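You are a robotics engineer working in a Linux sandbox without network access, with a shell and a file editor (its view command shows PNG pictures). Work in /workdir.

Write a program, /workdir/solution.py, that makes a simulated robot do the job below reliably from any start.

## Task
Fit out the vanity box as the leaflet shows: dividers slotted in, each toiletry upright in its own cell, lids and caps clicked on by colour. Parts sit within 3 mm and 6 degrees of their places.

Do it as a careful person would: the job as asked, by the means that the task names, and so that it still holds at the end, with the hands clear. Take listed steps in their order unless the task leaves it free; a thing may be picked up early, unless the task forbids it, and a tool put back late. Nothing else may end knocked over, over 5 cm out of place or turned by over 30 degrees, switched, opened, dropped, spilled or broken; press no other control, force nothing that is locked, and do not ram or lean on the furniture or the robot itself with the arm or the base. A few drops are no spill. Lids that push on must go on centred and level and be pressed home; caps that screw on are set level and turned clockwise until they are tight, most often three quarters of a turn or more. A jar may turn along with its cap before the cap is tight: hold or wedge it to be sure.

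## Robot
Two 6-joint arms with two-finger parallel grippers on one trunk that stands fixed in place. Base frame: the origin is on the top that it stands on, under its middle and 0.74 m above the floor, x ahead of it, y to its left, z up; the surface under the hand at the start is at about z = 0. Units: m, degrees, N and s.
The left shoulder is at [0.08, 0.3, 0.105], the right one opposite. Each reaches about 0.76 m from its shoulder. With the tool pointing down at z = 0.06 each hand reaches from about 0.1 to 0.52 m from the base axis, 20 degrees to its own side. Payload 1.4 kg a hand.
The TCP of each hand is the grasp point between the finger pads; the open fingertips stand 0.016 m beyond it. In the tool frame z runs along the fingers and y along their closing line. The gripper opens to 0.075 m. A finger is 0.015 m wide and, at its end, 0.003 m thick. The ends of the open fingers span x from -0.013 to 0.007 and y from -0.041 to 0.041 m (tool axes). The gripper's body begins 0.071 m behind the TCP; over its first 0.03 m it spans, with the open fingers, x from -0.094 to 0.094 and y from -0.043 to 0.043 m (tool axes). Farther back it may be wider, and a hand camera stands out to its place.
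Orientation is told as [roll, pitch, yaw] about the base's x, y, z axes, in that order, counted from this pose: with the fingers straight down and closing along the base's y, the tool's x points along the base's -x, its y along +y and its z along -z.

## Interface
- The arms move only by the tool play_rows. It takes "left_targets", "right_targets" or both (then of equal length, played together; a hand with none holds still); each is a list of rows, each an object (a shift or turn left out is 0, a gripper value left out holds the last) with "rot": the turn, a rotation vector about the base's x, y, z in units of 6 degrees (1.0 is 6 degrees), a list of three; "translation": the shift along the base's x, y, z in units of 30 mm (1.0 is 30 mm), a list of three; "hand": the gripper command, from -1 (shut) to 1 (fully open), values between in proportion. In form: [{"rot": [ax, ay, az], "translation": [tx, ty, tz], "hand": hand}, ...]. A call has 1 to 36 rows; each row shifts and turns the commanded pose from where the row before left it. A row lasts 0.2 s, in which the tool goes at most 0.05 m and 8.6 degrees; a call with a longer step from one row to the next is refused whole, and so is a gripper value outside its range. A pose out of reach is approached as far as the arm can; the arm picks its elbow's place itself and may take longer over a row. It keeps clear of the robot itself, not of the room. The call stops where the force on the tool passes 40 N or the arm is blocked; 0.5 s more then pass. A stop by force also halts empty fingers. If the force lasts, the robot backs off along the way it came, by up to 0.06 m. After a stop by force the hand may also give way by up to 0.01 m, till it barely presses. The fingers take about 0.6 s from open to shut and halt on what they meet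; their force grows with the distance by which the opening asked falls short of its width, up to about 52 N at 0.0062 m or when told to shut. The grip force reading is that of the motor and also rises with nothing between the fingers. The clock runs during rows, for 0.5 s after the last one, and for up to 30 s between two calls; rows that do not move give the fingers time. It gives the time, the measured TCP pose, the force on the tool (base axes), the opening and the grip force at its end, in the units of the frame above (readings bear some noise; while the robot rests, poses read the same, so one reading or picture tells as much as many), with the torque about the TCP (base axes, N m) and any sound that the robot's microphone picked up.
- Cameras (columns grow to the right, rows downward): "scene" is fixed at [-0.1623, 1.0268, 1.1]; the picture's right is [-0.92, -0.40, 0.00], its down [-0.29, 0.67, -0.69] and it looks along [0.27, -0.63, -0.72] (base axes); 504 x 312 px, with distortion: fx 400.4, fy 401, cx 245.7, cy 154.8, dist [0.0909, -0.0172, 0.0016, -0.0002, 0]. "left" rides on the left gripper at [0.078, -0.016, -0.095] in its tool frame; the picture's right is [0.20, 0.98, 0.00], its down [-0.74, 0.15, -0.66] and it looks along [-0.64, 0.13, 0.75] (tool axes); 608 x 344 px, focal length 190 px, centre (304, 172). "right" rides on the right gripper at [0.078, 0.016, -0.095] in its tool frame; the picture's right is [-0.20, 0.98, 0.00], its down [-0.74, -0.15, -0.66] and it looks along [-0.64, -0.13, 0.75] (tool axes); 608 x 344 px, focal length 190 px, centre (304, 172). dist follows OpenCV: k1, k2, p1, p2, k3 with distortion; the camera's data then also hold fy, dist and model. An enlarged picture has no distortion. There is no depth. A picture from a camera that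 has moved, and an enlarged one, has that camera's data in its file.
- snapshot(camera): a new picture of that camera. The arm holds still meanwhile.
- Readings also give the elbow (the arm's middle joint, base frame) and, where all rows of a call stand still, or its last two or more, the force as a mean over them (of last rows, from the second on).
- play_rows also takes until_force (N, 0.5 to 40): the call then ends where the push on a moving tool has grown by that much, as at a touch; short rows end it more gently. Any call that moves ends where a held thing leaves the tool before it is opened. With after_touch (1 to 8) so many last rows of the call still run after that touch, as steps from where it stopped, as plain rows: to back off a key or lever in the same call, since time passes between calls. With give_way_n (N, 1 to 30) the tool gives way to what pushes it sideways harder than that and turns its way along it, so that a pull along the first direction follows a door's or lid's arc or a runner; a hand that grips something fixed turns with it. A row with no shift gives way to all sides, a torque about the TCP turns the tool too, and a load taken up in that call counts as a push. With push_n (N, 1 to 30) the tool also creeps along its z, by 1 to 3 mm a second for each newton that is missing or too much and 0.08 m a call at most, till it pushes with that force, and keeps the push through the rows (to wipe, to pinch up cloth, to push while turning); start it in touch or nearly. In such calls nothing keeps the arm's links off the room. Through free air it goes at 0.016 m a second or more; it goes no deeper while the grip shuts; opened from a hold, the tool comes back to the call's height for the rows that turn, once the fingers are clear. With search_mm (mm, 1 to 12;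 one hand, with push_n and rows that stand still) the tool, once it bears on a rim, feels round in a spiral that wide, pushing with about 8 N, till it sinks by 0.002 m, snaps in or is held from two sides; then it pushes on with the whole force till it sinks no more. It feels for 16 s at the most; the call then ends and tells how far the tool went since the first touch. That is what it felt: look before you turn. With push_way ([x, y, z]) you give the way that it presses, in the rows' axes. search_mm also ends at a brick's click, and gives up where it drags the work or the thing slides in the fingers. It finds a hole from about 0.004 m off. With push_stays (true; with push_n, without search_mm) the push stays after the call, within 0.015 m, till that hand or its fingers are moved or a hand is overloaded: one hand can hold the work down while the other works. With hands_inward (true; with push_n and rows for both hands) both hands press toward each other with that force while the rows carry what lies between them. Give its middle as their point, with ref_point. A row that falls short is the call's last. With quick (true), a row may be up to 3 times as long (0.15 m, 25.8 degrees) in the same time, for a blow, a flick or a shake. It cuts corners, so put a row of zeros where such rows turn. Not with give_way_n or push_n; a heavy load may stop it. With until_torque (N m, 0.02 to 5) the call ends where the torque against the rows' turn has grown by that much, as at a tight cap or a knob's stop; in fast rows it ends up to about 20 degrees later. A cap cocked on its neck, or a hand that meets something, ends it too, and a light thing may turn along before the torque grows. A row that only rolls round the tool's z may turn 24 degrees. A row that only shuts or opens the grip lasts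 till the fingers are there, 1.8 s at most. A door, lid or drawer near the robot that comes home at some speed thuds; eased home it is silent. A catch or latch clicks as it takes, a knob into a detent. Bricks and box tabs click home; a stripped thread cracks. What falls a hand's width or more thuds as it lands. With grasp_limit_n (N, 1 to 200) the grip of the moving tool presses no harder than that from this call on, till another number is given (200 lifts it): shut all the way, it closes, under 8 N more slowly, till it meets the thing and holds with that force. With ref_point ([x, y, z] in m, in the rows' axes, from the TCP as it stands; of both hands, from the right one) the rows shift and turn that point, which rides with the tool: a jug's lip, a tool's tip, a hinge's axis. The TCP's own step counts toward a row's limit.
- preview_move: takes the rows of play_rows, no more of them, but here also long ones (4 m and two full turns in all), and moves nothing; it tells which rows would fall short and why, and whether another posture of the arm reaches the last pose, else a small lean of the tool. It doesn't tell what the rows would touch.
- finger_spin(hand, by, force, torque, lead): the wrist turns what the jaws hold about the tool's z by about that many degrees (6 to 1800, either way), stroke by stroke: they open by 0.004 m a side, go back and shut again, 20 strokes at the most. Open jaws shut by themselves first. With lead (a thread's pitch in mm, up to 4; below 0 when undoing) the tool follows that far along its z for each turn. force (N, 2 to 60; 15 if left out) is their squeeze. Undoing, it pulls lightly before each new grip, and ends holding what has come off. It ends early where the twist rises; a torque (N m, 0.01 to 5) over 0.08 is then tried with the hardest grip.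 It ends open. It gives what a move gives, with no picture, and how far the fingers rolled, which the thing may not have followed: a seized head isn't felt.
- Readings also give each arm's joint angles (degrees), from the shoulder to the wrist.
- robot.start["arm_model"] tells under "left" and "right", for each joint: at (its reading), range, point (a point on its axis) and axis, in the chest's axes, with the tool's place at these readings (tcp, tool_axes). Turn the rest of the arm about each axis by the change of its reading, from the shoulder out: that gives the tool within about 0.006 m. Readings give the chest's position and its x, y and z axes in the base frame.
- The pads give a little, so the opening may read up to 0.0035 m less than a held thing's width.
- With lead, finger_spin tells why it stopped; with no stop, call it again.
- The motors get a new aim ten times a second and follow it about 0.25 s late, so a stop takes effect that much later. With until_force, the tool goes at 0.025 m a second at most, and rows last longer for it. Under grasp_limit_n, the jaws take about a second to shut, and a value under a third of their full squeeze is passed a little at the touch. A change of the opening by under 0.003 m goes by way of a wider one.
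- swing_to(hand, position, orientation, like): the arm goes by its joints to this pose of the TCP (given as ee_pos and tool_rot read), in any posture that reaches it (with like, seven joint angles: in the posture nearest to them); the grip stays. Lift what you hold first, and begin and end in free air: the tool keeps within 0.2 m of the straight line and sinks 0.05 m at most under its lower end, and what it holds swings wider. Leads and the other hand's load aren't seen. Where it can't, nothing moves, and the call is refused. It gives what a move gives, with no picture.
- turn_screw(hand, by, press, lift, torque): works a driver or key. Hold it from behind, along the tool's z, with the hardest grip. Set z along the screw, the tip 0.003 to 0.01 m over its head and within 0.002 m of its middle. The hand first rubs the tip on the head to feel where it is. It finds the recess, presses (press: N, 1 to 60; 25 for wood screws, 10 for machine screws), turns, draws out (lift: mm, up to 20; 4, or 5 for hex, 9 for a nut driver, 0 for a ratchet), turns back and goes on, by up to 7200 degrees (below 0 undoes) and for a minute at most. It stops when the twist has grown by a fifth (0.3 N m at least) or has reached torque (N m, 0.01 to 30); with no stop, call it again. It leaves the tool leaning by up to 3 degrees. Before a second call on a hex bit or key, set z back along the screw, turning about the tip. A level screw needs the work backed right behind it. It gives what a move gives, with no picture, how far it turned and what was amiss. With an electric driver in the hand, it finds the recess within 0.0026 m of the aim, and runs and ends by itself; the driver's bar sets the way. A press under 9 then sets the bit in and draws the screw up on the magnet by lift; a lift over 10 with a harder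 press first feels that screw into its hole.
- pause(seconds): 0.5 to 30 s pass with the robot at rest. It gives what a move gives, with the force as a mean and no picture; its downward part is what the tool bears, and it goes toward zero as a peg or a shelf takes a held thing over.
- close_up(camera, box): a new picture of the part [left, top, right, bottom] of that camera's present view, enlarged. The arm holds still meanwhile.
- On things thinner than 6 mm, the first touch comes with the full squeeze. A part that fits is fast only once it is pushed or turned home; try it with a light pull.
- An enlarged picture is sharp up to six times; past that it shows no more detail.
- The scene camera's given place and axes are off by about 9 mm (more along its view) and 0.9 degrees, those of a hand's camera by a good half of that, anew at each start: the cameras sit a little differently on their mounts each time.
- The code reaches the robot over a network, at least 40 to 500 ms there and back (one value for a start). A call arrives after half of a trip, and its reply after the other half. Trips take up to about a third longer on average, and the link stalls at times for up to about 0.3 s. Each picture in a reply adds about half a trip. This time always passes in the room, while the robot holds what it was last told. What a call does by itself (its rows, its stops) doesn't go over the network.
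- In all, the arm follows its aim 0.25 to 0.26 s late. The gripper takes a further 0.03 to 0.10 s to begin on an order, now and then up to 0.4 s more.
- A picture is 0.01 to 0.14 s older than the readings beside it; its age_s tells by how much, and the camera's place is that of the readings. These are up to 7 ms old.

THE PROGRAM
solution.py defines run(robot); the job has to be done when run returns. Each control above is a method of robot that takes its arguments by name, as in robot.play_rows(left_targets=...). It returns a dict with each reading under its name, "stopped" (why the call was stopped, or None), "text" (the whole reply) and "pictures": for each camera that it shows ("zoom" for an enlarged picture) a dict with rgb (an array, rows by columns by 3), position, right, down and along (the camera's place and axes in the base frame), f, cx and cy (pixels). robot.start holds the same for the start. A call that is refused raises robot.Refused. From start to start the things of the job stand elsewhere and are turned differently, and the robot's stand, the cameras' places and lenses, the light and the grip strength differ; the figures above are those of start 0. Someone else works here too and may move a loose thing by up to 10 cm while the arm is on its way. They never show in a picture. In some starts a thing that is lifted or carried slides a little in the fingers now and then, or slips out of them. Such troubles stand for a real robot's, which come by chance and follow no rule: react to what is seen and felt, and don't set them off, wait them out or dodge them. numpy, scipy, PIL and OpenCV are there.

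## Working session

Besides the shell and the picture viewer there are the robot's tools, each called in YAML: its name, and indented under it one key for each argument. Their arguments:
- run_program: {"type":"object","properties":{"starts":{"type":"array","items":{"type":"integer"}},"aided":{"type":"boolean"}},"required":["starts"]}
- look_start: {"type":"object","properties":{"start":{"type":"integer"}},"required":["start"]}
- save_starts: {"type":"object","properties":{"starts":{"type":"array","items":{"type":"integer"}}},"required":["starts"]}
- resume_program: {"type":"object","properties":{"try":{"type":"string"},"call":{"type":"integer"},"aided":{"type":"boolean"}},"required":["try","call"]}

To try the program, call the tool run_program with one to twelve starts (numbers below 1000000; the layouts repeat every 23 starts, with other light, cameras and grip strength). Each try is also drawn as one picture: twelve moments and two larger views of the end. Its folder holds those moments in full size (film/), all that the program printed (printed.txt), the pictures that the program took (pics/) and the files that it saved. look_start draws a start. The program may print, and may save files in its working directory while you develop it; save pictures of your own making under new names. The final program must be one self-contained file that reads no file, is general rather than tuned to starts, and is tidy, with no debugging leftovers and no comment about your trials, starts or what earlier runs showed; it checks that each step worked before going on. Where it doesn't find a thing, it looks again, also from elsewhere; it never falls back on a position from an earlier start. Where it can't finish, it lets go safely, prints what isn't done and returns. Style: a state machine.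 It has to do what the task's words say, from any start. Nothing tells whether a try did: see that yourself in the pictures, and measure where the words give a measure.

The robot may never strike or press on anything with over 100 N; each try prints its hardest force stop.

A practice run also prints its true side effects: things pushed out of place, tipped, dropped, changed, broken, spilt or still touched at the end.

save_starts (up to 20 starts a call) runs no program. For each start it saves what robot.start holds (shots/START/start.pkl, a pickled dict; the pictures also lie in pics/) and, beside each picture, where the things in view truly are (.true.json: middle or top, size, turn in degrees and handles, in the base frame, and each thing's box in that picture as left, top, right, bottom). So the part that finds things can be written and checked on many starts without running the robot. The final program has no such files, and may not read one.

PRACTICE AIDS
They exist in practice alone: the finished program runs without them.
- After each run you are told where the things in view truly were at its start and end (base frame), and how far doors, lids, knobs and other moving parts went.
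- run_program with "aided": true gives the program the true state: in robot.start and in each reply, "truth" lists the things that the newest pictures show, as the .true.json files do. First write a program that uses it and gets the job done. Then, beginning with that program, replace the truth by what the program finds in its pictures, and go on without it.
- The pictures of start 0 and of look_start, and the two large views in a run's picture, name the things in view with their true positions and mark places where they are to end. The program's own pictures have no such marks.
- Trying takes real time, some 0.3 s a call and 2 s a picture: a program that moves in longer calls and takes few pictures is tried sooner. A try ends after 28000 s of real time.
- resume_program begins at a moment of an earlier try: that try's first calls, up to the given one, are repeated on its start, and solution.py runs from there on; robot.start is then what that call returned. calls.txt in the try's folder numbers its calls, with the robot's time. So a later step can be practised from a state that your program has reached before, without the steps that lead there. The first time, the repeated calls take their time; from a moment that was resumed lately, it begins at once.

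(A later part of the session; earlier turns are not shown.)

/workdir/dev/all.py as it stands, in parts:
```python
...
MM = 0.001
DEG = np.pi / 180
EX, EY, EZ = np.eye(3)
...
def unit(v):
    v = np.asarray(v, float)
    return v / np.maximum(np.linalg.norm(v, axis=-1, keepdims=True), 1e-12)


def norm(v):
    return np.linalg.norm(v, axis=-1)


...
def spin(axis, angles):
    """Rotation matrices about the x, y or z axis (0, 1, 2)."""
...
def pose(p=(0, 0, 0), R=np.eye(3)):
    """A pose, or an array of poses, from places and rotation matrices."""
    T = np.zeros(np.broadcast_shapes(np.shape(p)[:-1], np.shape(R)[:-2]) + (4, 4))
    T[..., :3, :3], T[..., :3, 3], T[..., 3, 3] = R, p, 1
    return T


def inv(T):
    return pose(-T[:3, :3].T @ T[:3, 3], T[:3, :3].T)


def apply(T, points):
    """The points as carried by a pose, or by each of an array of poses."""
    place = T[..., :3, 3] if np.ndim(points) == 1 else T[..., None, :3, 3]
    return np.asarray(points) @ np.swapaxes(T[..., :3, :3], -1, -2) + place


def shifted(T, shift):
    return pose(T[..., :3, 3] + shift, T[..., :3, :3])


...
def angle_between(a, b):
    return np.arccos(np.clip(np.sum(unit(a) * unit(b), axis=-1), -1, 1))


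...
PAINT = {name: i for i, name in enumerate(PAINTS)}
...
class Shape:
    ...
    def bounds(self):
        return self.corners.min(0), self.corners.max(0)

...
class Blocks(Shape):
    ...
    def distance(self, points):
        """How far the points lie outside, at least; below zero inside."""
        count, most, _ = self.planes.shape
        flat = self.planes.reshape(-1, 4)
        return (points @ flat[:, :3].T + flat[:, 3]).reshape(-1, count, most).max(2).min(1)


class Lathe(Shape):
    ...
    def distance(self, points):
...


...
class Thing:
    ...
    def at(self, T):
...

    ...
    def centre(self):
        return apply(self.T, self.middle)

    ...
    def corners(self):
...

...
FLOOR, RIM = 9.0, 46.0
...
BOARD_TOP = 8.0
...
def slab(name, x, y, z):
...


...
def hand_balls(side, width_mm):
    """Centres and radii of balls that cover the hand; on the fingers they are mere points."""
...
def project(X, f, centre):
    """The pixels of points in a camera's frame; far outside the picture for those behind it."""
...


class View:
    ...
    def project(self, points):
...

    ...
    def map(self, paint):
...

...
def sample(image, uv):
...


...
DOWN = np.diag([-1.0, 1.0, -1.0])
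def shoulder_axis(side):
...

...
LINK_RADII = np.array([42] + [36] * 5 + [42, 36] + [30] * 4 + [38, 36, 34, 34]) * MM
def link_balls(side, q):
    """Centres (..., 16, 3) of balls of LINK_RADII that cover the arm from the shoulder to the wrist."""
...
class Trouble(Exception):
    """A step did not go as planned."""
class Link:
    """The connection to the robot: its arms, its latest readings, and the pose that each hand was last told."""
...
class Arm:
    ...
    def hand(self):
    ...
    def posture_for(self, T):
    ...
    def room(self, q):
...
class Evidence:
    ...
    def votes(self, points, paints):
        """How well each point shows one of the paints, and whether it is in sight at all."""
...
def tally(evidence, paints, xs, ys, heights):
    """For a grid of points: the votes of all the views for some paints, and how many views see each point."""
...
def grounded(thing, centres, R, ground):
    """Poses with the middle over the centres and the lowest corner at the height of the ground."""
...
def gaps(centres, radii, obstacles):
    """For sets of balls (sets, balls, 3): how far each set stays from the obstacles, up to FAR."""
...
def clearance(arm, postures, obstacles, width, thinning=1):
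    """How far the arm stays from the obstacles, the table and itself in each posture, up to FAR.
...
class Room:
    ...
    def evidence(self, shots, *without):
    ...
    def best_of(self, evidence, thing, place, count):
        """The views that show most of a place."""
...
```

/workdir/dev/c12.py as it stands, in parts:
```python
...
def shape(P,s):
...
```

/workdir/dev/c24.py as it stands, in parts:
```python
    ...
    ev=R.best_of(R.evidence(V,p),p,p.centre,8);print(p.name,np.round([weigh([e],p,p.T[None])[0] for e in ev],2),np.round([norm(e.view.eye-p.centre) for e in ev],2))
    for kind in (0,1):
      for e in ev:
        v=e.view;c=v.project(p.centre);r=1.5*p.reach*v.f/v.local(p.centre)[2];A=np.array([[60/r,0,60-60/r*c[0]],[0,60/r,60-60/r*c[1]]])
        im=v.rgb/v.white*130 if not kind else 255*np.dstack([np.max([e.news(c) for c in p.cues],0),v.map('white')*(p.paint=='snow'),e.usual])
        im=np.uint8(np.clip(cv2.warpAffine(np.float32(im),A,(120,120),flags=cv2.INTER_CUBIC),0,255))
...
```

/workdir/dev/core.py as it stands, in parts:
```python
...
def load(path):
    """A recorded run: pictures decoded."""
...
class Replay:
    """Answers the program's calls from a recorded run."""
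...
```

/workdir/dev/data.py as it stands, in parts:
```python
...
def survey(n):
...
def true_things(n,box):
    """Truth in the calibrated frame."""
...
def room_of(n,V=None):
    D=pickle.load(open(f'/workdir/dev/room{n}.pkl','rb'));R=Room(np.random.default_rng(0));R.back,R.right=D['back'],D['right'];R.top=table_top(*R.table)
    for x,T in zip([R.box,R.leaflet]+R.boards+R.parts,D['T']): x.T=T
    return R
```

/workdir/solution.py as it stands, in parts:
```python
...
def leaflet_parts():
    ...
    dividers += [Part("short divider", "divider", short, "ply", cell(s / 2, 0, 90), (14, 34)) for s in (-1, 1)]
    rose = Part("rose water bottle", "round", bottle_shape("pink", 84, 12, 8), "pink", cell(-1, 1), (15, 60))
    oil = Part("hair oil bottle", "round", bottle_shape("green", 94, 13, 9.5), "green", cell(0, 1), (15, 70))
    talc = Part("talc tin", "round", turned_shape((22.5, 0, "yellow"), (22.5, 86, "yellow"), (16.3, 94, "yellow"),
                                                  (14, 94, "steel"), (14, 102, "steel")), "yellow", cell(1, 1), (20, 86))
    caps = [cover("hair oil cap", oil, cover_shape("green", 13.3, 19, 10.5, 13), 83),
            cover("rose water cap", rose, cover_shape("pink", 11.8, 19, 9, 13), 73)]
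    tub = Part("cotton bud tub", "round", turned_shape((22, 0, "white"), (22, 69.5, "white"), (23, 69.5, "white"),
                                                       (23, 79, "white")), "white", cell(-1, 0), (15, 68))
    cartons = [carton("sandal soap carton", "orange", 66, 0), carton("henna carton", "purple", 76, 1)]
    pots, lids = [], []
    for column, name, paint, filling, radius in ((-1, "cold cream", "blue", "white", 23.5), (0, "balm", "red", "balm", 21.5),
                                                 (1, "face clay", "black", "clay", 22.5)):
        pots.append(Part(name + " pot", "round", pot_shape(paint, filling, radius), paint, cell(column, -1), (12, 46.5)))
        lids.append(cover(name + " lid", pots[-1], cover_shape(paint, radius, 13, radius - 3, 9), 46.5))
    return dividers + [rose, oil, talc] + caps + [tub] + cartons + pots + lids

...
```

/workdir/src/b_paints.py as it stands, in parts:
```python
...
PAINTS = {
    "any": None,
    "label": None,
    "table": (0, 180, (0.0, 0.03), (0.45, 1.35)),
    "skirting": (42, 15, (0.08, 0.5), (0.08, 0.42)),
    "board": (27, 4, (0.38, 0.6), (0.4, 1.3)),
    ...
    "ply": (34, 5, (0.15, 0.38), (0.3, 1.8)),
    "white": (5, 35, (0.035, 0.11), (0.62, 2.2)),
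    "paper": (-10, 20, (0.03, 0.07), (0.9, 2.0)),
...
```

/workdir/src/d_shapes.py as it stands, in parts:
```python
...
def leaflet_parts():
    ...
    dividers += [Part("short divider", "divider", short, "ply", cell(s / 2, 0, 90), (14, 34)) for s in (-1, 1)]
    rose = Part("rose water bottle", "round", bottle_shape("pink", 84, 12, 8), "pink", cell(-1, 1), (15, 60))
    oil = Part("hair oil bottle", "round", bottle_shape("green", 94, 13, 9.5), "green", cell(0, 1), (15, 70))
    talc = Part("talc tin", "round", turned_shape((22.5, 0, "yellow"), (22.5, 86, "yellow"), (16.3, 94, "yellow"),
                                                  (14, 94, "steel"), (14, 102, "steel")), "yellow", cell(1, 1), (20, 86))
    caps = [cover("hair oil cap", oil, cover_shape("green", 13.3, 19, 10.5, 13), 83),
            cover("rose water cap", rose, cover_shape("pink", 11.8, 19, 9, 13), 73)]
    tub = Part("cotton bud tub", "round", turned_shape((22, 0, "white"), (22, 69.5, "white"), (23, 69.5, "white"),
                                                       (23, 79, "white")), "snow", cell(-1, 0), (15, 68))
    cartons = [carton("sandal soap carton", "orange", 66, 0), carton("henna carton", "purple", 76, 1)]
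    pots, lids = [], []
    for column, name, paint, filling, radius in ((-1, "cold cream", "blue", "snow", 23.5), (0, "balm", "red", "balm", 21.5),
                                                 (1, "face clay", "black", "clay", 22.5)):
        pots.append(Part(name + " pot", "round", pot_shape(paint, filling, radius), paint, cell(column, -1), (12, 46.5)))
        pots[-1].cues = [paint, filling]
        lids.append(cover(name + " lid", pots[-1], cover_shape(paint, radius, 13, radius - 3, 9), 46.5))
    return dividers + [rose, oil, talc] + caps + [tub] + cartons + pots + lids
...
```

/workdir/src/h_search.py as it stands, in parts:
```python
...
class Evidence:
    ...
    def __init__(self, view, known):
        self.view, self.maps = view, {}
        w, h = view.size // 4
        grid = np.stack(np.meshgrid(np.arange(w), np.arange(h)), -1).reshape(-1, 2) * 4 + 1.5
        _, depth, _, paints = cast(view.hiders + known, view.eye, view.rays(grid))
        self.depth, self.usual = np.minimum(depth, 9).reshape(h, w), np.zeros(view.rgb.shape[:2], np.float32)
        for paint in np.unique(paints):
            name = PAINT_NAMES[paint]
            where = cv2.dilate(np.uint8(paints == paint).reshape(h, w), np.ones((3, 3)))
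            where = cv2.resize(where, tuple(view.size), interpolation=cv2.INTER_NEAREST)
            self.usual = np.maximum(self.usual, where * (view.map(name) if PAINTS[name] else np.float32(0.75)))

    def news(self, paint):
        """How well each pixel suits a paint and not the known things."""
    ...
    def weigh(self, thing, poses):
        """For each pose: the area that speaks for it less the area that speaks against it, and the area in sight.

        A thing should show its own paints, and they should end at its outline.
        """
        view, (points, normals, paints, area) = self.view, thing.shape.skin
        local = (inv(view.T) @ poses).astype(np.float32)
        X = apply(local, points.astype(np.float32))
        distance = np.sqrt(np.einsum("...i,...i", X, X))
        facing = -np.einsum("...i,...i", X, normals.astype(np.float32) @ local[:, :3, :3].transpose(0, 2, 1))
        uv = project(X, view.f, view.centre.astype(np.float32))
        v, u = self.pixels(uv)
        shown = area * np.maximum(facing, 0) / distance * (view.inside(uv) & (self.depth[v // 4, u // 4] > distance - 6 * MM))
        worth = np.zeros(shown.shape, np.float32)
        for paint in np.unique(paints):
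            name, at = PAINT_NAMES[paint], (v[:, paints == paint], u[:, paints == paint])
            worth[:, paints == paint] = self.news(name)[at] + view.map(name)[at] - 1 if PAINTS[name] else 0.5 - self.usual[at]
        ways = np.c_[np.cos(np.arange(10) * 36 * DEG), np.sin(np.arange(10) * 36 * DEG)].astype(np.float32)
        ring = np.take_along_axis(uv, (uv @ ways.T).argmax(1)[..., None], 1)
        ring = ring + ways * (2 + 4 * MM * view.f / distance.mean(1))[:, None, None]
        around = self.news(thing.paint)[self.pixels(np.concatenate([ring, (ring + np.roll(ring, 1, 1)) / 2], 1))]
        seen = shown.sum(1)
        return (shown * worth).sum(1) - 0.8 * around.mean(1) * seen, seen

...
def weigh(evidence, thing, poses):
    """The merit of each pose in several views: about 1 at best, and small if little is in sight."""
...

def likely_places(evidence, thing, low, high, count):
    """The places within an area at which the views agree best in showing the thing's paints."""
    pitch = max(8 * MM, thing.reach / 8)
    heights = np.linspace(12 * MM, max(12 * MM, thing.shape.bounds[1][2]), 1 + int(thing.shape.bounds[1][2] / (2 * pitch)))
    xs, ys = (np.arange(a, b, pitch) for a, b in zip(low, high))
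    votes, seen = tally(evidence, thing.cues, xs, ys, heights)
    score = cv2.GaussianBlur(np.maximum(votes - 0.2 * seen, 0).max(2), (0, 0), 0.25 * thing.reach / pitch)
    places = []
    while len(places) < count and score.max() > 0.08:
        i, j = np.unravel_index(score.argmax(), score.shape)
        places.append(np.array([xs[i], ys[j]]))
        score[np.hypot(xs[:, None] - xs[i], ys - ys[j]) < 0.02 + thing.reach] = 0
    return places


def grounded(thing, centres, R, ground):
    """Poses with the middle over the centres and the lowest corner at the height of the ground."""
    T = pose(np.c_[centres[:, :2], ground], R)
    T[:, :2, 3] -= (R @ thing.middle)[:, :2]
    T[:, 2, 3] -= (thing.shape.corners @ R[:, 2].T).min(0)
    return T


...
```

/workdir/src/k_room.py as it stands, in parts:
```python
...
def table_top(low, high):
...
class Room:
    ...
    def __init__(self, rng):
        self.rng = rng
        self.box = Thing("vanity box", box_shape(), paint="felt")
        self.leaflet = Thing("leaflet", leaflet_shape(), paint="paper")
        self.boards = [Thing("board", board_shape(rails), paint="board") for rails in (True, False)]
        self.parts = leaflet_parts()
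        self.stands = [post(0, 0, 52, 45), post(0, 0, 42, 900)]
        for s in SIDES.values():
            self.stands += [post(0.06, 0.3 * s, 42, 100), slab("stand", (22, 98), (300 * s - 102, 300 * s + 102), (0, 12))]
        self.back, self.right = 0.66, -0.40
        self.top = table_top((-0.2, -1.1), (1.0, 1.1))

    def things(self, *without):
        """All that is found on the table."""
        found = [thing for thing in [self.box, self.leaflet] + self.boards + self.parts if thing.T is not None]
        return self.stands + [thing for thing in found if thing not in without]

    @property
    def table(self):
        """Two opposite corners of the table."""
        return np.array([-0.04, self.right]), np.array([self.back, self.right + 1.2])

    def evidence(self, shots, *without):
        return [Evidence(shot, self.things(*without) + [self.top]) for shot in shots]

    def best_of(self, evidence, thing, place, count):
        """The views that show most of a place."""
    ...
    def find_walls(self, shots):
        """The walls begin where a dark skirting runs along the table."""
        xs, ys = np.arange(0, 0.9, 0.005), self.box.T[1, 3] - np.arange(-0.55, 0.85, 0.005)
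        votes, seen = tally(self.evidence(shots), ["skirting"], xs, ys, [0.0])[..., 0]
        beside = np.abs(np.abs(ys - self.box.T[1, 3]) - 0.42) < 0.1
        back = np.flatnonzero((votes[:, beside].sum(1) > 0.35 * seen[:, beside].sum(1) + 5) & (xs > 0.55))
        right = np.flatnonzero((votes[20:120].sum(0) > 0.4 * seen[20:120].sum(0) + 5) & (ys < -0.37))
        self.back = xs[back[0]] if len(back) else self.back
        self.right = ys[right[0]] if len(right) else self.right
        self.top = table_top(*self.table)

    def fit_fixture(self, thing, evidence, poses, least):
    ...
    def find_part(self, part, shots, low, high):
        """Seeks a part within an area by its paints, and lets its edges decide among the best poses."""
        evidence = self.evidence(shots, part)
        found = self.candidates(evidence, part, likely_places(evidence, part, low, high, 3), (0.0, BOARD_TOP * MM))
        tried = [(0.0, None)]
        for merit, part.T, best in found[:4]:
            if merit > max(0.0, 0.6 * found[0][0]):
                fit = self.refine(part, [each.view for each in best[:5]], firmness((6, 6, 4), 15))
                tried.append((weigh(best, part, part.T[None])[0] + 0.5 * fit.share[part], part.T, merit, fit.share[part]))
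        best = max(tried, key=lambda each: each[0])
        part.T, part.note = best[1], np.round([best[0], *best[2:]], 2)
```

View /workdir/dev/a.png

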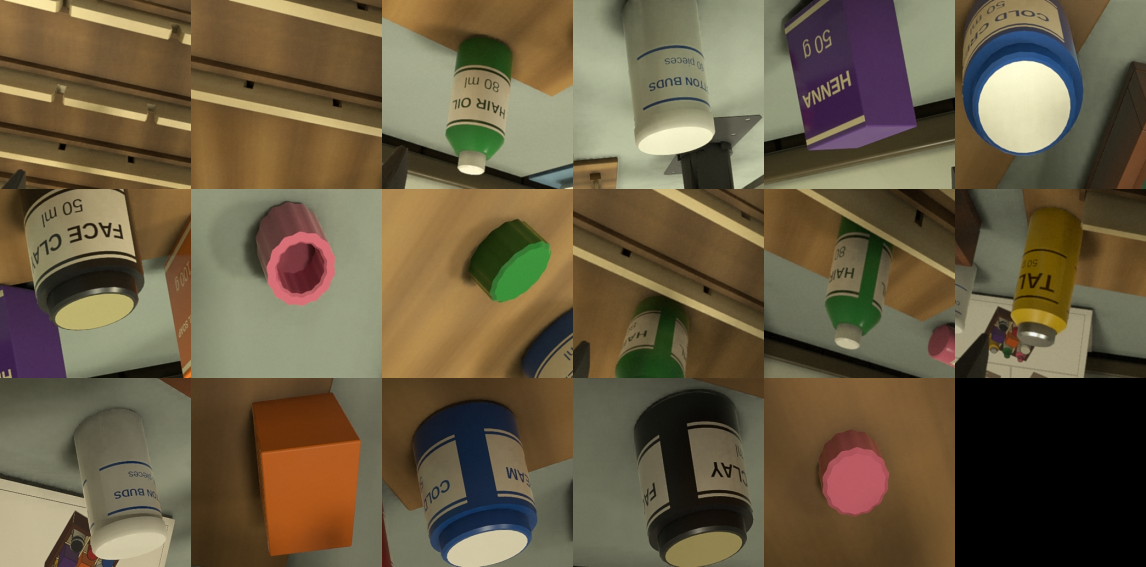

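```bash
cd /workdir/dev; cat > c25.py <<'E'
from data import *
def stats(x): 
    x=np.array(x).reshape(-1,3)
    return ' '.join('%.2f/%.2f/%.2f'%tuple(np.percentile(c,[15,50,85])) for c in (x[:,0],x[:,1],np.exp(x[:,2]))) if len(x) else '-'
for n in map(int,sys.argv[1:]):
    V,box,arms=survey(n);R=room_of(n);b,P,M=true_things(n,box)
    for k in (9,12):
        p=R.parts[k]
        if p.T is None or (P[k].T is not None and norm(P[k].centre-p.centre)>0.01): p.T=P[k].T
        if p.T is None: continue
        ev=R.best_of(R.evidence(V,p),p,p.centre,6);up=[];side=[];ring=[]
        for e in ev:
            v=e.view;pts,nr,pa,_=p.shape.skin;X=apply(p.T,pts);N=nr@p.T[:3,:3].T;f=np.sum(unit(v.eye-X)*N,1);ok=(f>0.6)&e.votes(X,['white'])[1]
            t=sample(v.tone,v.project(X)[:,None])[:,0]
            if k==12: ok&=pa==PAINT['label']
            up+=list(t[ok&(N[:,2]>0.7)]);side+=list(t[ok&(N[:,2]<=0.7)])
            a=np.arange(0,6.28,.2);Y=p.centre*[1,1,0]+0.08*np.c_[np.cos(a),np.sin(a),0*a];t=sample(v.tone,v.project(Y)[:,None])[:,0];ring+=list(t[(np.hypot(t[:,0],t[:,1])<0.06)&(t[:,2]>-0.8)&e.votes(Y,['white'])[1]])
        if k==9: print(n,'tub t%.0f'%(angle_between(p.T[:3,2],EZ)/DEG),'up',stats(up),'| side',stats(side),'| ring',stats(ring))
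        else: print('     label',stats(side))
E
OMP_NUM_THREADS=1 python3 c25.py 0 1 2 3 4 5 7 10 13 15 20
```

```text
0 tub t89 up 0.02/0.04/0.05 -0.01/0.01/0.02 1.04/1.19/1.46 | side 0.03/0.07/0.12 0.00/0.02/0.05 0.58/0.87/1.14 | ring -0.00/0.00/0.01 -0.00/0.00/0.02 0.70/0.88/1.00
     label -0.01/0.05/0.10 -0.05/-0.00/0.03 0.71/0.81/0.94
1 tub t0 up 0.02/0.03/0.03 -0.00/-0.00/0.00 1.55/1.65/1.75 | side 0.02/0.03/0.05 -0.01/0.01/0.02 0.75/0.92/1.19 | ring -0.01/-0.00/0.02 0.00/0.01/0.01 0.82/0.92/1.13
     label -0.26/0.02/0.06 -0.24/0.01/0.04 0.45/0.74/1.02
2 tub t1 up 0.02/0.03/0.04 -0.01/-0.01/0.02 1.05/1.66/1.72 | side 0.04/0.06/0.10 -0.00/0.01/0.03 0.80/0.91/1.08 | ring -
     label -
3 tub t0 up 0.02/0.03/0.03 -0.01/-0.01/-0.00 1.57/1.69/1.84 | side 0.05/0.07/0.10 -0.00/0.01/0.03 0.89/1.04/1.22 | ring -0.01/-0.00/0.02 -0.01/0.00/0.01 0.93/1.05/1.20
     label -0.10/0.03/0.05 -0.13/0.00/0.03 0.43/0.64/0.81
4 tub t0 up 0.03/0.03/0.05 -0.01/-0.01/0.01 1.41/1.77/1.89 | side 0.04/0.07/0.11 0.00/0.02/0.04 0.67/0.76/0.93 | ring -0.01/-0.00/0.01 -0.01/-0.00/-0.00 0.86/0.97/1.07
     label -0.09/0.03/0.07 -0.11/0.02/0.04 0.52/0.68/0.75
5 tub t89 up 0.01/0.02/0.03 -0.02/-0.01/-0.00 1.32/1.48/1.59 | side 0.02/0.03/0.05 -0.01/0.01/0.02 0.82/1.00/1.36 | ring -0.01/-0.00/0.01 -0.01/0.01/0.01 0.85/0.93/1.05
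     label -0.25/0.01/0.06 -0.27/-0.04/0.02 0.40/0.71/0.86
7 tub t89 up -0.03/0.02/0.03 -0.06/-0.01/-0.01 1.38/1.48/1.53 | side 0.02/0.05/0.06 -0.01/0.01/0.02 0.71/0.85/1.28 | ring -0.01/-0.01/0.00 -0.02/0.00/0.01 0.92/0.97/1.25
     label -0.00/0.08/0.11 -0.07/0.01/0.03 0.49/0.68/0.87
10 tub t89 up -0.03/0.02/0.03 -0.05/-0.01/-0.00 1.23/1.51/1.71 | side 0.02/0.03/0.05 -0.01/-0.00/0.02 1.16/1.33/1.48 | ring -0.00/-0.00/0.00 -0.00/0.00/0.01 0.80/1.05/1.15
     label -0.20/0.02/0.06 -0.24/-0.03/0.01 0.38/0.77/0.96
13 tub t51 up 0.01/0.03/0.04 -0.03/-0.01/0.00 1.14/1.34/1.41 | side 0.02/0.04/0.05 -0.02/-0.00/0.01 1.11/1.21/1.33 | ring -0.00/0.00/0.01 -0.01/-0.00/0.00 0.82/1.01/1.14
     label -0.09/0.02/0.05 -0.12/-0.02/0.01 0.60/0.88/1.01
15 tub t89 up 0.01/0.02/0.03 -0.03/-0.01/-0.01 1.40/1.58/1.85 | side 0.00/0.03/0.07 -0.03/0.00/0.02 0.85/1.05/1.44 | ring -0.01/-0.00/0.01 -0.00/0.00/0.01 0.89/1.00/1.20
     label -0.23/-0.02/0.04 -0.22/-0.04/0.02 0.41/0.63/0.79
20 tub t0 up 0.03/0.03/0.03 -0.01/-0.01/-0.00 1.35/1.61/1.77 | side 0.02/0.04/0.05 0.01/0.02/0.04 0.61/0.72/0.83 | ring -0.00/0.00/0.01 -0.01/-0.00/0.00 0.86/1.01/1.10
     label -0.31/0.05/0.10 -0.33/-0.03/0.03 0.41/0.82/0.95
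```

```bash
cd /workdir; python3 - <<'E'
import re
p='src/b_paints.py';s=open(p).read()
s=s.replace('"table": (0, 180, (0.0, 0.03), (0.45, 1.35))','"table": (0, 180, (0.0, 0.008), (0.45, 1.2))')
s=s.replace('"white": (5, 35, (0.035, 0.11), (0.62, 2.2))','"white": (0, 35, (0.033, 0.11), (0.58, 2.2))')
open(p,'w').write(s)
p='src/d_shapes.py';s=open(p).read()
s=s.replace('(23, 79, "white")), "snow", cell','(23, 79, "white")), "white", cell')
open(p,'w').write(s)
p='src/h_search.py';s=open(p).read()
s=s.replace('''            worth[:, paints == paint] = self.news(name)[at] + view.map(name)[at] - 1 if PAINTS[name] else 0.5 - self.usual[at]
''','''            like = view.map(name)[at] if PAINTS[name] else np.maximum(np.maximum(view.map("white")[at], view.map(thing.paint)[at]), 0.55)
            worth[:, paints == paint] = like * (2 - self.usual[at]) - 1
''')
s=s.replace("np.float32(0.75)","np.float32(0.6)")
open(p,'w').write(s)
E
sed -i "s/p.paint=='snow'/p.paint=='white'/" dev/c23.py dev/c24.py
cd dev; export OMP_NUM_THREADS=1; (python3 c23.py 0 1 2 5 > o1.txt &  python3 c23.py 13 14 15 10 > o2.txt; wait); cat o1.txt o2.txt
```

```text
0 37s coldp e5 t1/0 [0.46 0.25 0.61]; facep e1 t0/0 [0.35 0.12 0.44]; facel NONE
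1 38s hairb e3 t1/0 [0.46 0.19 0.67]; hairc e4 t105/0 [0.45 0.23 0.45]; rosec e8 t178/0 [0.92 0.57 0.7 ]; coldp e4 t2/0 [0.45 0.2  0.58]; coldl t11 z10 [0.83 0.54 0.61]; facel t20 z16 [0.77 0.44 0.56]
2 37s facep e260 t84/0 [0.22 0.08 0.22]; facel t136 z30 [0.24 0.08 0.31]
5 35s hairc e5 t2/0 [0.45 0.18 0.63]; rosec e5 t152/27 [1.01 0.52 0.9 ]; facel t13 z12 [0.57 0.24 0.72]
13 38s hairc e7 t179/0 [0.79 0.54 0.52]; rosec e10 t177/0 [1.11 0.74 0.8 ]; cottt NONE; coldp e409 t74/0 [0.19 0.07 0.2 ]; balml t11 z9 [1.24 0.81 0.88]; facel t18 z10 [0.78 0.31 0.73]
14 36s rosec e6 t179/0 [0.81 0.31 0.87]; cottt e4 t179/0 [0.97 0.56 0.84]; facep e3 t1/0 [0.44 0.18 0.5 ]
15 37s rosec e2 t87/0 [1.   0.63 0.75]; coldp e114 t89/0 [0.26 0.09 0.17]; coldl NONE; facel t1 z13 [0.42 0.2  0.59]
10 36s hairb e6 t88/90 [0.36 0.02 0.8 ]; hairc e2 t104/0 [0.84 0.57 0.54]; coldp e316 t86/0 [0.28 0.16 0.13]; coldl NONE; facel t180 z7 [1.13 0.7  0.82]
```

```bash
cd /workdir/dev; rm -f a.png; OMP_NUM_THREADS=1 python3 c24.py 13:12 15:12 2:14 13:9
```

```text
cold cream pot [0.1  0.07 0.15 0.25 0.17 0.01] [0.39 0.42 0.46 0.65 0.75 0.78]
cold cream pot [0.37 0.31 0.28 0.34 0.19 0.09] [0.24 0.35 0.33 0.45 0.6  0.48]
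face clay pot [0.22 0.2  0.64 0.43 0.06] [0.38 0.41 0.54 0.58 0.72]
cotton bud tub [0.12 0.11 0.39 0.3  0.2  0.08 0.2  0.24] [0.28 0.26 0.27 0.27 0.29 0.33 0.29 0.33]
```

View /workdir/dev/a.png

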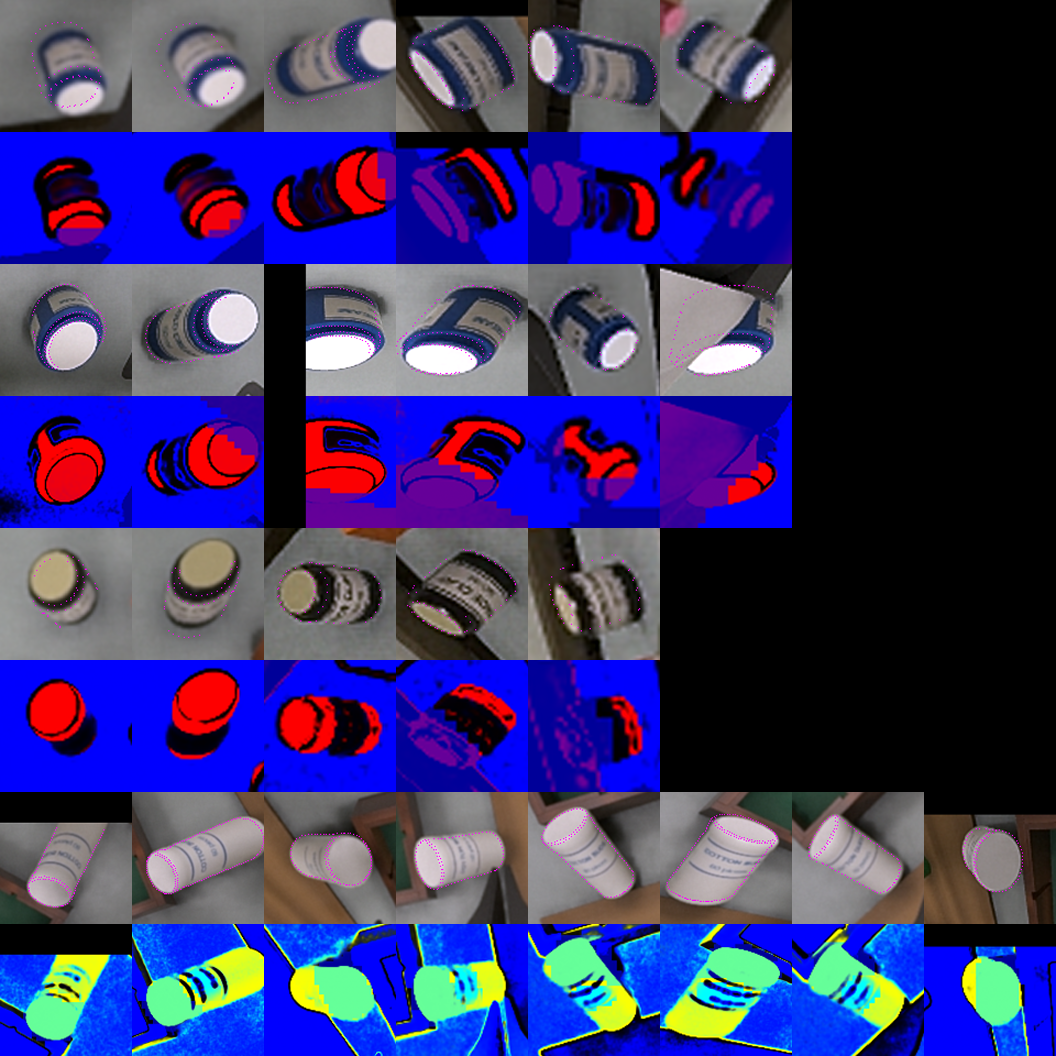

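```bash
cd /workdir/dev; cat > c26.py <<'E'
from data import *
def places(evidence, thing, cues, low, high, count, mode):
    pitch = max(8 * MM, thing.reach / 8)
    heights = np.linspace(12 * MM, max(12 * MM, thing.shape.bounds[1][2]), 1 + int(thing.shape.bounds[1][2] / (2 * pitch)))
    xs, ys = (np.arange(a, b, pitch) for a, b in zip(low, high))
    votes, seen = tally(evidence, cues, xs, ys, heights);out=[]
    for raw in (np.maximum(votes - 0.2 * seen, 0), (votes/(seen+1))**2, (votes/(seen+1))**3):
        score = cv2.GaussianBlur(raw.max(2), (0, 0), 0.25 * thing.reach / pitch);places = []
        while len(places) < count and score.max()>0:
            i, j = np.unravel_index(score.argmax(), score.shape)
            places.append(np.array([xs[i], ys[j]]))
            score[np.hypot(xs[:, None] - xs[i], ys - ys[j]) < 0.02 + thing.reach] = 0
        out.append(places)
    return out
for n in map(int,sys.argv[1:]):
    V,box,arms=survey(n);R=room_of(n);b,P,M=true_things(n,box);out=[]
    found=[p.T for p in R.parts]
    for p in R.parts[4:]: p.T=None
    ev=R.evidence(V)
    for p,q in zip(R.parts[4:],P[4:]):
        if q.T is None: continue
        for cues in ([[p.paint]]+[[c] for c in p.cues[1:]]):
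            r=[next((i for i,x in enumerate(pl) if norm(x-q.centre[:2])<0.012+0.6*p.reach),9) for pl in places(ev,p,cues,*R.table,9,0)]
            if max(r)>1: nm=p.name.split();out.append(f'{nm[0][:4]}{nm[-1][0]}:{cues[0][:3]}'+''.join(map(str,r)))
    print(n,' '.join(out),flush=True)
E
export OMP_NUM_THREADS=1; (python3 c26.py 0 1 2 3 4 5 6 7 8 > o1.txt &  python3 c26.py 9 10 11 12 13 14 15 16 > o2.txt; wait); cat o1.txt o2.txt
```

```text
0 balmp:red311 facep:bla999
1 cottt:whi022 balmp:red211 facep:bla123
2 facep:bla733
3 rosec:pin211 facep:bla134
4 coldp:blu212 facep:bla445
5 balmp:bal999 facep:bla449
6 balmp:red112 facep:bla312
7 facep:bla323
8 facep:bla122
9 cottt:whi112 balmp:red112
10 coldp:sno222 balmp:red222 facep:bla211
11 
12 coldp:blu112 facep:bla323
13 coldp:blu212 coldp:sno222 facep:bla122
14 coldp:sno222 balmp:red112 facep:bla874
15 coldp:sno321 facep:bla122
16 rosec:pin211 coldp:blu112 coldp:sno121 balmp:red311 facep:bla222
```

```bash
cd /workdir; python3 - <<'E'
p='src/h_search.py';s=open(p).read()
a=s.index('def likely_places');b=s.index('def grounded')
s=s[:a]+'''def likely_places(evidence, thing, low, high, count):
    """For each of a thing's cues, the places within an area at which the views agree best in showing it."""
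    pitch = max(8 * MM, thing.reach / 8)
    heights = np.linspace(12 * MM, max(12 * MM, thing.shape.bounds[1][2]), 1 + int(thing.shape.bounds[1][2] / (2 * pitch)))
    xs, ys = (np.arange(a, b, pitch) for a, b in zip(low, high))
    places = []
    for cue in thing.cues:
        votes, seen = tally(evidence, [cue], xs, ys, heights)
        score = cv2.GaussianBlur((votes / (seen + 1)).max(2) ** 2, (0, 0), 0.25 * thing.reach / pitch)
        for _ in range(count):
            i, j = np.unravel_index(score.argmax(), score.shape)
            place = np.array([xs[i], ys[j]])
            if score[i, j] > 0.01 and all(norm(place - other) > 0.4 * thing.reach for other in places):
                places.append(place)
            score[np.hypot(xs[:, None] - xs[i], ys - ys[j]) < 0.02 + thing.reach] = 0
    return places


'''+s[b:]
open(p,'w').write(s)
p='src/k_room.py';s=open(p).read()
s=s.replace('''                tried.append((weigh(best, part, part.T[None])[0] + 0.5 * fit.share[part], part.T, merit, fit.share[part]))''','''                if fit.share[part] > 0.33:
                    tried.append((weigh(best, part, part.T[None])[0] + 0.5 * fit.share[part], part.T, merit, fit.share[part]))''')
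open(p,'w').write(s)
E
cd dev; export OMP_NUM_THREADS=1; (python3 c23.py 0 1 2 3 4 5 6 7 8 9 10 11 > o1.txt &  python3 c23.py 12 13 14 15 16 17 18 19 20 21 22 > o2.txt; wait); cat o1.txt o2.txt
```

```text
0 41s facep e1 t0/0 [0.34 0.13 0.45]; facel NONE
1 42s hairb e3 t1/0 [0.46 0.19 0.67]; hairc e5 t105/0 [0.44 0.2  0.43]; sandc e3 t23/14 [0.83 0.57 0.55]; coldp e4 t1/0 [0.44 0.2  0.58]; coldl t11 z10 [0.84 0.53 0.61]; facel t15 z18 [0.71 0.41 0.57]
2 44s hairc e6 t177/0 [0.7  0.49 0.39]; balmp e11 t1/0 [0.63 0.24 0.81]
3 43s hairc e4 t1/0 [0.45 0.26 0.55]; rosec e3 t159/25 [0.92 0.48 0.83]; coldp e3 t1/0 [0.44 0.26 0.49]; facel t1 z11 [0.35 0.22 0.55]
4 47s rosec e4 t156/24 [1.15 0.67 0.83]
5 42s hairc e4 t2/0 [0.41 0.18 0.64]; rosec e5 t152/27 [1.01 0.51 0.89]; facel t12 z12 [0.59 0.27 0.72]
6 43s talct e3 t0/0 [0.49 0.13 0.51]; balmp e3 t1/0 [0.47 0.2  0.66]; coldl t12 z10 [1.33 0.94 0.77]
7 42s facel t13 z13 [1.01 0.74 0.65]
8 43s hairc e3 t106/0 [0.59 0.35 0.46]; rosec e5 t178/0 [1.06 0.64 0.82]
9 46s hairb e3 t1/0 [0.47 0.17 0.61]; hairc t75 z16 [0.77 0.53 0.49]; hennc e10 t95/90 [0.9  0.42 0.81]
12 41s hairc e4 t180/0 [0.5  0.35 0.39]; rosec e8 t167/180 [1.01 0.54 0.85]; coldp e4 t0/0 [0.42 0.26 0.51]; facel t20 z11 [0.89 0.52 0.63]
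13 42s rosec e11 t177/0 [1.1  0.76 0.81]; balml t11 z9 [1.26 0.8  0.89]; facel t18 z9 [0.79 0.36 0.72]
14 44s rosec e6 t179/0 [0.81 0.32 0.86]; facep e3 t1/0 [0.43 0.22 0.5 ]
15 44s rosec e3 t88/0 [0.99 0.63 0.75]; facel t1 z13 [0.44 0.23 0.6 ]
16 46s rosec e5 t179/0 [0.91 0.57 0.64]; hennc NONE; coldl NONE; balml t11 z13 [0.76 0.47 0.67]
17 44s hairc e4 t75/0 [0.48 0.29 0.43]; rosec e6 t179/0 [1.1  0.75 0.79]; facep e11 t0/0 [0.75 0.43 0.78]; coldl e2 t6/0 [0.41 0.24 0.43]; facel t16 z19 [0.33 0.16 0.42]
18 42s rosec t93 z21 [0.87 0.53 0.72]; coldl NONE; facel t19 z17 [0.92 0.66 0.44]
19 44s facep e4 t1/0 [0.43 0.26 0.62]
20 45s rosec e5 t178/0 [0.89 0.55 0.73]; facep e1 t0/0 [0.37 0.12 0.5 ]; facel t12 z11 [0.84 0.49 0.74]
21 45s 
22 45s rosec e5 t90/0 [1.07 0.74 0.73]; hennc e14 t120/0 [0.35 0.16 0.33]Traceback (most recent call last):
  File "/workdir/dev/c23.py", line 4, in <module>
    V,box,arms=survey(n);R=Room(np.random.default_rng(0));R.box.T=box;t=time.time();R.find_walls(V);R.find_leaflet(V);R.find_boards(V);R.find_dividers(V)
                                                                                                                                       ~~~~~~~~~~~~~~~^^^
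  File "/workdir/dev/all.py", line 1540, in find_dividers
    part.T = rack.T @ flat_pose(x * MM, 0, np.pi / 2, BOARD_TOP * MM)
             ~~~~~~~^~~~~~~~~~~~~~~~~~~~~~~~~~~~~~~~~~~~~~~~~~~~~~~~~
ValueError: matmul: Input operand 0 does not have enough dimensions (has 0, gufunc core with signature (n?,k),(k,m?)->(n?,m?) requires 1)
```

```bash
cd /workdir; cat > src/l_grasps.py <<'E'


# ---------------------------------------------------------------- grips, and routes from grip to grip

PAD = 11 * MM       # the middle of the contact lies this far beyond the TCP
PLAY = 2.5 * MM     # the least that each finger stands off a part before and after a grip
LEANS = (0, 8, 16, 25, 35, 45, 55, 70, 90, 110, 125, 135, 145, 160)


@lru_cache(maxsize=None)
def grips_of(part):
    """The ways to hold a part: the hand's poses in the part's frame, the widths, and what each way costs."""
    low, high = part.band
    heights = [h for h in high - np.array((2.5, 4, 5.5, 7, 10, 13) if part.kind == "cover" else (4, 8, 13, 20, 30)) if h > low + 3]
    sides, offsets = (0, 90) if part.kind == "carton" else (0,), (0, 14, 45, 58, 70) if part.kind == "divider" else (0,)
    line = np.arange(low, high)[:, None] * MM * EZ
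    balls, radii = hand_balls("left", 0)
    grips = []
    for side, lean, x, h in itertools.product(sides, np.unique([LEANS, np.negative(LEANS)]), np.unique([offsets, np.negative(offsets)]), heights):
        R = spin(2, side * DEG) @ spin(1, -lean * DEG) @ DOWN
        grip = pose(np.array([x, 0, h]) * MM - PAD * R[:, 2], R)
        across, _, along = apply(inv(grip), line + x * MM * EX).T / MM
        contact = np.sum((np.abs(along - 2) < 14) & (across < 7) & (across > -17 + 0.8 * along))
        if contact >= 6 and (part.shape.distance(apply(grip, balls[radii > 0])) - radii[radii > 0]).min() > 5 * MM:
            grips.append((grip, np.abs(R[:, 1]) @ part.size, 14 / contact + abs(x) / 30 + (min(abs(lean), 60) / 40) ** 2))
    return tuple(map(np.array, zip(*grips)))


def turns_of(part):
    """The turns about its own axis that leave a part the same."""
    return pose(R=spin(2, np.arange(0, 360, 12 if part.round else 180) * DEG))


def way_out(hand):
    """Upward, but within the plane of the fingers."""
    return unit(EZ - hand[..., :3, 1] * hand[..., 2:3, 1])


def hand_gap(arm, hands, width, obstacles):
    """How far the hand stays from the obstacles at its poses and on the way out from them."""
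    centres, radii = hand_balls(arm.side, round(width / MM))
    return np.min([gaps(apply(shifted(hands, up * way_out(hands)), centres), radii, obstacles) for up in (0, 0.02, 0.045)], 0)


class Stop:
    """A pose of a part at which a hand may take it or leave it; lift is how far it must go straight up from there."""

    def __init__(self, part, T, lift, room, arms, only=None):
        grips, widths, costs = grips_of(part)
        self.poses = T @ turns_of(part)
        self.costs = np.full((len(arms), len(grips), len(self.poses)), np.inf)
        hands = self.poses @ grips[:, None]
        ground, others = room.boards, room.obstacles(part, part.host, *room.boards)
        for a, arm in enumerate(arms):
            wanted = (hands[..., 2, 2] < -0.42) & (np.abs(hands[..., 2, 1]) < 0.45)
            for width in np.unique(widths):
                g, t = np.nonzero(wanted & ((widths == width) & (True if only is None else only[a]))[:, None])
                if not len(g):
                    continue
                ends = arm.posture_for(shifted(hands[g, t], np.array([-3 * MM, lift])[:, None, None] * way_out(hands[g, t])))
                spare = arm.room(ends).min(0)
                g, t, spare = (x[spare > 1.5 * DEG] for x in (g, t, spare))
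                if not len(g):
                    continue
                below = clearance(arm, arm.posture_for(hands[g, t]), ground, width + 2 * PLAY)
                beside = np.minimum(hand_gap(arm, hands[g, t], width + 2 * PLAY, others),
                                    gaps(apply(arm.base, link_balls(arm.side, arm.posture_for(hands[g, t])))[:, 3:], LINK_RADII[3:] + 8 * MM, others))
                cost = (costs[g] + 4 * DEG / spare + 4 * hands[g, t, 2, 1] ** 2 + 0.5 * (1 + hands[g, t, 2, 2])
                        + 1.2 * MM / np.maximum(below, 1e-6) + 2.5 * MM / np.maximum(beside, 1e-6))
                self.costs[a, g, t] = np.where((below > 0.9 * MM) & (beside > 0.8 * MM), cost, np.inf)
        self.cost = self.costs.min(2)


class Leg:
    """One carry of a part: which arm, which grip, and the part's poses at both ends."""

    def __init__(self, part, arms, start, end, final):
        a, g = np.unravel_index((start.cost + end.cost).argmin(), start.cost.shape)
        self.arm, self.final = arms[a], final
        self.grip, self.width = grips_of(part)[0][g], grips_of(part)[1][g]
        self.start, self.end = (stop.poses[stop.costs[a, g].argmin()] for stop in (start, end))


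def free_places(part, room, arms):
    """Roomy places on the table or a board: some within easy reach of each arm, some of both."""
    (x0, y0), (x1, y1) = room.table
    points = np.array([(x, y, 0.0) for x in np.arange(x0 + 0.05, x1 - 0.05, 0.015) for y in np.arange(y0 + 0.06, y1 - 0.06, 0.015)])
    space = np.min([thing.distance(points + 0.011 * EZ) for thing in room.obstacles(part, *room.boards)], 0)
    for board in room.boards:
        edge = np.max(np.abs(apply(inv(board.T), points)[:, :2]) - board.shape.bounds[1][:2], 1)
        points[edge < 0, 2] = BOARD_TOP * MM
        space = np.minimum(space, np.abs(edge) + 0.012)
    space = np.minimum(space, room.boards[0].distance(points + 0.011 * EZ))
    ease = np.array([-np.abs(norm(points - shoulder_axis(arm.side)) - 0.38) for arm in arms])
    places = []
    for merit in (*ease, ease.min(0)):
        merit = np.where(space > 0.6 * part.reach + 0.016, np.minimum(space, 0.085) + 0.35 * merit, -np.inf)
        for _ in range(3):
            best = points[merit.argmax()]
            if merit.max() > -np.inf and all(norm(best - place) > 0.04 for place in places):
                places.append(best)
            merit[norm(points - best) < 0.09] = -np.inf
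    return places


def plan_leg(part, goal, room, arms):
    """The first carry of the cheapest route to the goal, with up to two stops on the table for a new grip."""
    def link(a, b):
        return (a.cost + b.cost).min() + LEG_COST

    start = Stop(part, part.T, room.lift_for(part, part.T), room, arms)
    end = Stop(part, goal, room.lift_for(part, goal), room, arms)
    routes = [(link(start, end), end)]
    least = start.cost.min() + end.cost.min()
    if routes[0][0] > least + 2 * LEG_COST + 3 and part.kind != "divider":
        places = free_places(part, room, arms)
        upright = [spin(2, yaw * DEG) for yaw in ((0,) if part.round else (0, 45, 90, 135))]
        lying = [spin(2, yaw * DEG) @ spin(0, np.pi / 2) for yaw in range(0, 360, 45)]
        stops = []
        for rests in (upright, lying):
            for R, place in itertools.product(rests, places):
                T = grounded(part, place[None], R[None], place[2:])[0]
                if gaps(part.at(T).corners[None], np.zeros(len(part.shape.corners)), room.obstacles(part, *room.boards))[0] > 8 * MM:
                    stops.append(Stop(part, T, 15 * MM, room, arms))
            onward = [link(stop, end) for stop in stops]
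            routes += [(link(start, a) + min(ahead, min(link(a, b) + rest for b, rest in zip(stops, onward))), a)
                       for a, ahead in zip(stops, onward)]
            if min(cost for cost, _ in routes) < least + 2 * LEG_COST + 9:
                break
    cost, first = min(routes, key=lambda route: route[0])
    if cost == np.inf:
        raise Trouble("no grip leads to its place")
    leg = Leg(part, arms, start, first, first is end)
    leg.note = cost, start.cost.min(), end.cost.min()  # dev
    return leg


LEG_COST = 2.0
E
python3 - <<'E'
p='/workdir/src/k_room.py';s=open(p).read()
s=s.replace('''    @property
    def table(self):''','''    def obstacles(self, *without):
        return self.things(*without) + self.walls

    def lift_for(self, part, T):
        """How far a part has to go straight up from a pose to be clear of the box or of its host."""
        if part.kind == "cover":
            return 18 * MM
        within = (np.abs(apply(inv(self.box.T), T[:3, 3])[:2]) < self.box.shape.bounds[1][:2]).all()
        return (RIM - FLOOR + (12 if part.kind == "divider" else 6)) * MM if within else 15 * MM

    def goal(self, part):
        return (part.host or self.box).T @ part.home

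    def bound(self, back, right):
        """Sets where the walls begin."""
        self.back, self.right = back, right
        self.top = table_top(*self.table)
        self.walls = [slab("wall", (back / MM + 5, 1500), (-1500, 1500), (0, 1200)),
                      slab("wall", (-900, 1500), (-1500, right / MM - 5), (0, 1200)),
                      slab("next table", (-200, 900), (right / MM + 1210, 1800), (0, 120))]

    @property
    def table(self):''')
s=s.replace('''        self.back, self.right = 0.66, -0.40
        self.top = table_top((-0.2, -1.1), (1.0, 1.1))
''','''        self.bound(0.66, -0.40)
        self.top = table_top((-0.2, -1.1), (1.0, 1.1))
''')
s=s.replace('''        self.back = xs[back[0]] if len(back) else self.back
        self.right = ys[right[0]] if len(right) else self.right
        self.top = table_top(*self.table)
''','''        self.bound(xs[back[0]] if len(back) else self.back, ys[right[0]] if len(right) else self.right)
''')
open(p,'w').write(s)
p='/workdir/dev/data.py';s=open(p).read()
s=s.replace("R.back,R.right=D['back'],D['right'];R.top=table_top(*R.table)","R.bound(D['back'],D['right'])")
open(p,'w').write(s)
E
cat > dev/p1.py <<'E'
from data import *
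import time
for n in map(int,sys.argv[1:]):
    D=load(f'/workdir/runs/{"014" if n in (0,1,2,3,4,5,6,7,8,10,11) else "015"}_start{n}');link=Link(Replay(D));arms=link.arms
    for a,e in zip(arms,D['notes'][-1]['errors']): a.errors=e
    R=room_of(n);b,P,M=true_things(n,R.box.T);R.box.T=b.T;t=time.time()
    for p,q in zip(R.parts[4:],P[4:]):
        if q.T is not None:
            p.T=q.T;z=p.corners[:,2].min();p.T=shifted(p.T,EZ*((0.008 if z>0.004 else 0)-z))
    out=[]
    for p in R.parts:
        nm=p.name.split();nm=nm[0][:4]+nm[-1][0];s=''
        if p.T is None: p.T=R.goal(p);continue
        try:
            for k in range(4):
                leg=plan_leg(p,R.goal(p),R,arms);lean=-np.arctan2(-(leg.grip[:3,2]@(np.cross(leg.grip[:3,1],EZ))),-leg.grip[2,2])/DEG
                s+=f'{leg.arm.side[0].upper()}{lean:.0f}'+(f'({leg.note[0]:.0f})' if k==0 else '');p.T=leg.end
                if leg.final: break
            if k or leg.note[0]>9.5: out.append(nm+':'+s)
        except Trouble as e:
            out.append(nm+':FAIL'+s+'[%.0f %.0f]'%(Stop(p,p.T,R.lift_for(p,p.T),R,arms).cost.min(),Stop(p,R.goal(p),R.lift_for(p,R.goal(p)),R,arms).cost.min()))
        p.T=R.goal(p)
    print(n,f'{time.time()-t:.0f}s',' '.join(out),flush=True)
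E
cd dev; export OMP_NUM_THREADS=1; (timeout 500 python3 p1.py 0 1 2 3 > o1.txt 2>&1 &  timeout 500 python3 p1.py 12 13 14 15 > o2.txt 2>&1; wait); cat o1.txt o2.txt
```

```text
0 19s coldp:L55(10)
1 25s 
2 30s roseb:L110(17)L-35
3 22s 
12 52s rosec:FAIL[4 1] balmp:R16(9)L0
13 20s 
14 18s 
15 19s 
```

```bash
cd /workdir/dev; export OMP_NUM_THREADS=1; (timeout 550 python3 p1.py 4 5 6 7 8 9 10 11 > o1.txt 2>&1 &  timeout 550 python3 p1.py 16 17 18 19 20 21 22 > o2.txt 2>&1; wait); cat o1.txt o2.txt; cat > p2.py <<'E'
from data import *
n,k=int(sys.argv[1]),int(sys.argv[2])
D=load(f'/workdir/runs/{"014" if n in (0,1,2,3,4,5,6,7,8,10,11) else "015"}_start{n}');link=Link(Replay(D));arms=link.arms
for a,e in zip(arms,D['notes'][-1]['errors']): a.errors=e
R=room_of(n);b,P,M=true_things(n,R.box.T);R.box.T=b.T
for p,q in zip(R.parts[4:],P[4:]):
    if q.T is not None:
        p.T=q.T;z=p.corners[:,2].min();p.T=shifted(p.T,EZ*((0.008 if z>0.004 else 0)-z))
for p in R.parts[:k]: p.T=R.goal(p)
p=R.parts[k];G=grips_of(p)[0];lean=np.round(np.arctan2(G[:,0,2],-G[:,2,2])/DEG);print(p.name,p.centre,angle_between(p.T[:3,2],EZ)/DEG)
def show(t,T):
    s=Stop(p,T,R.lift_for(p,T),R,arms)
    for a in (0,1): print(t,a,{int(l):round(float(s.cost[a][lean==l].min()),1) for l in np.unique(lean) if s.cost[a][lean==l].min()<99})
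show('start',p.T);show('goal',R.goal(p))
for o in R.things(p):
    d=o.distance(p.corners).min()
    if d<0.05: print(o.name,round(d*1e3))
E
python3 p2.py 12 8
```

```text
4 17s 
5 72s hairb:L125(16)R-35 cottt:R110(17)L-35 hennc:R90(17)R45 balmp:R-45(13)R8
6 18s 
7 33s cottt:R-45(13)L16 coldp:R0(10)L16 balmp:L55(10)
8 25s 
9 34s roseb:L110(16)R-35
10 35s hennc:R45(10)L8 facel:FAIL[5 2]
11 38s coldp:L55(10) facep:R125(19)L-35 facel:FAIL[inf 2]
16 19s 
17 39s hairb:L125(16)R-35 facep:R16(10)L0
18 46s talct:L90(16)R-35 rosec:R90(17)L-45 balmp:R16(9)L0
19 24s 
20 22s 
21 15s 
22 21s 
rose water cap [ 0.334 -0.346  0.009] 180.0
start 0 {}
start 1 {-160: 3.8, -145: 3.8, -135: 3.8, 145: 3.7, 160: 3.7}
goal 0 {-55: 3.5, -45: 2.6, -35: 1.9, -25: 1.6, -16: 1.4, -8: 1.3, 0: 1.6, 8: 1.4, 16: 1.2, 25: 1.5, 35: 1.8, 45: 2.4, 55: 3.1}
goal 1 {-55: 5.1, -45: 3.3, -35: 2.5, -25: 2.2, 35: 1.9, 45: 2.4, 55: 3.1}
board 43
```

```bash
cd /workdir/dev; rm -f a.png; sed -i 's/for kind in (0,1):/for kind in (0,):/' c24.py; OMP_NUM_THREADS=1 python3 c24.py 10:17 11:17 18:8 9:7 18:17
```

```text
face clay lid [1.12 0.98 0.55 0.37 0.82 0.43 0.65] [0.36 0.45 0.58 0.47 0.6  0.73 0.55]
face clay lid [-0.44 -0.15 -0.1  -0.13 -0.02 -0.09  0.02 -0.08] [0.34 0.34 0.36 0.37 0.37 0.37 0.4  0.4 ]
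rose water cap [ 0.79  0.62  0.78  0.69 -0.11  0.34  0.25] [0.29 0.38 0.38 0.47 0.43 0.43 0.29]
hair oil cap [0.76 0.69 0.36 0.7  0.5  0.41 0.25 0.51] [0.29 0.35 0.28 0.36 0.43 0.37 0.55 0.55]
face clay lid [0.69 0.96 0.84 0.51 0.44 0.9  0.55 0.64] [0.31 0.39 0.39 0.42 0.42 0.49 0.5  0.57]
```

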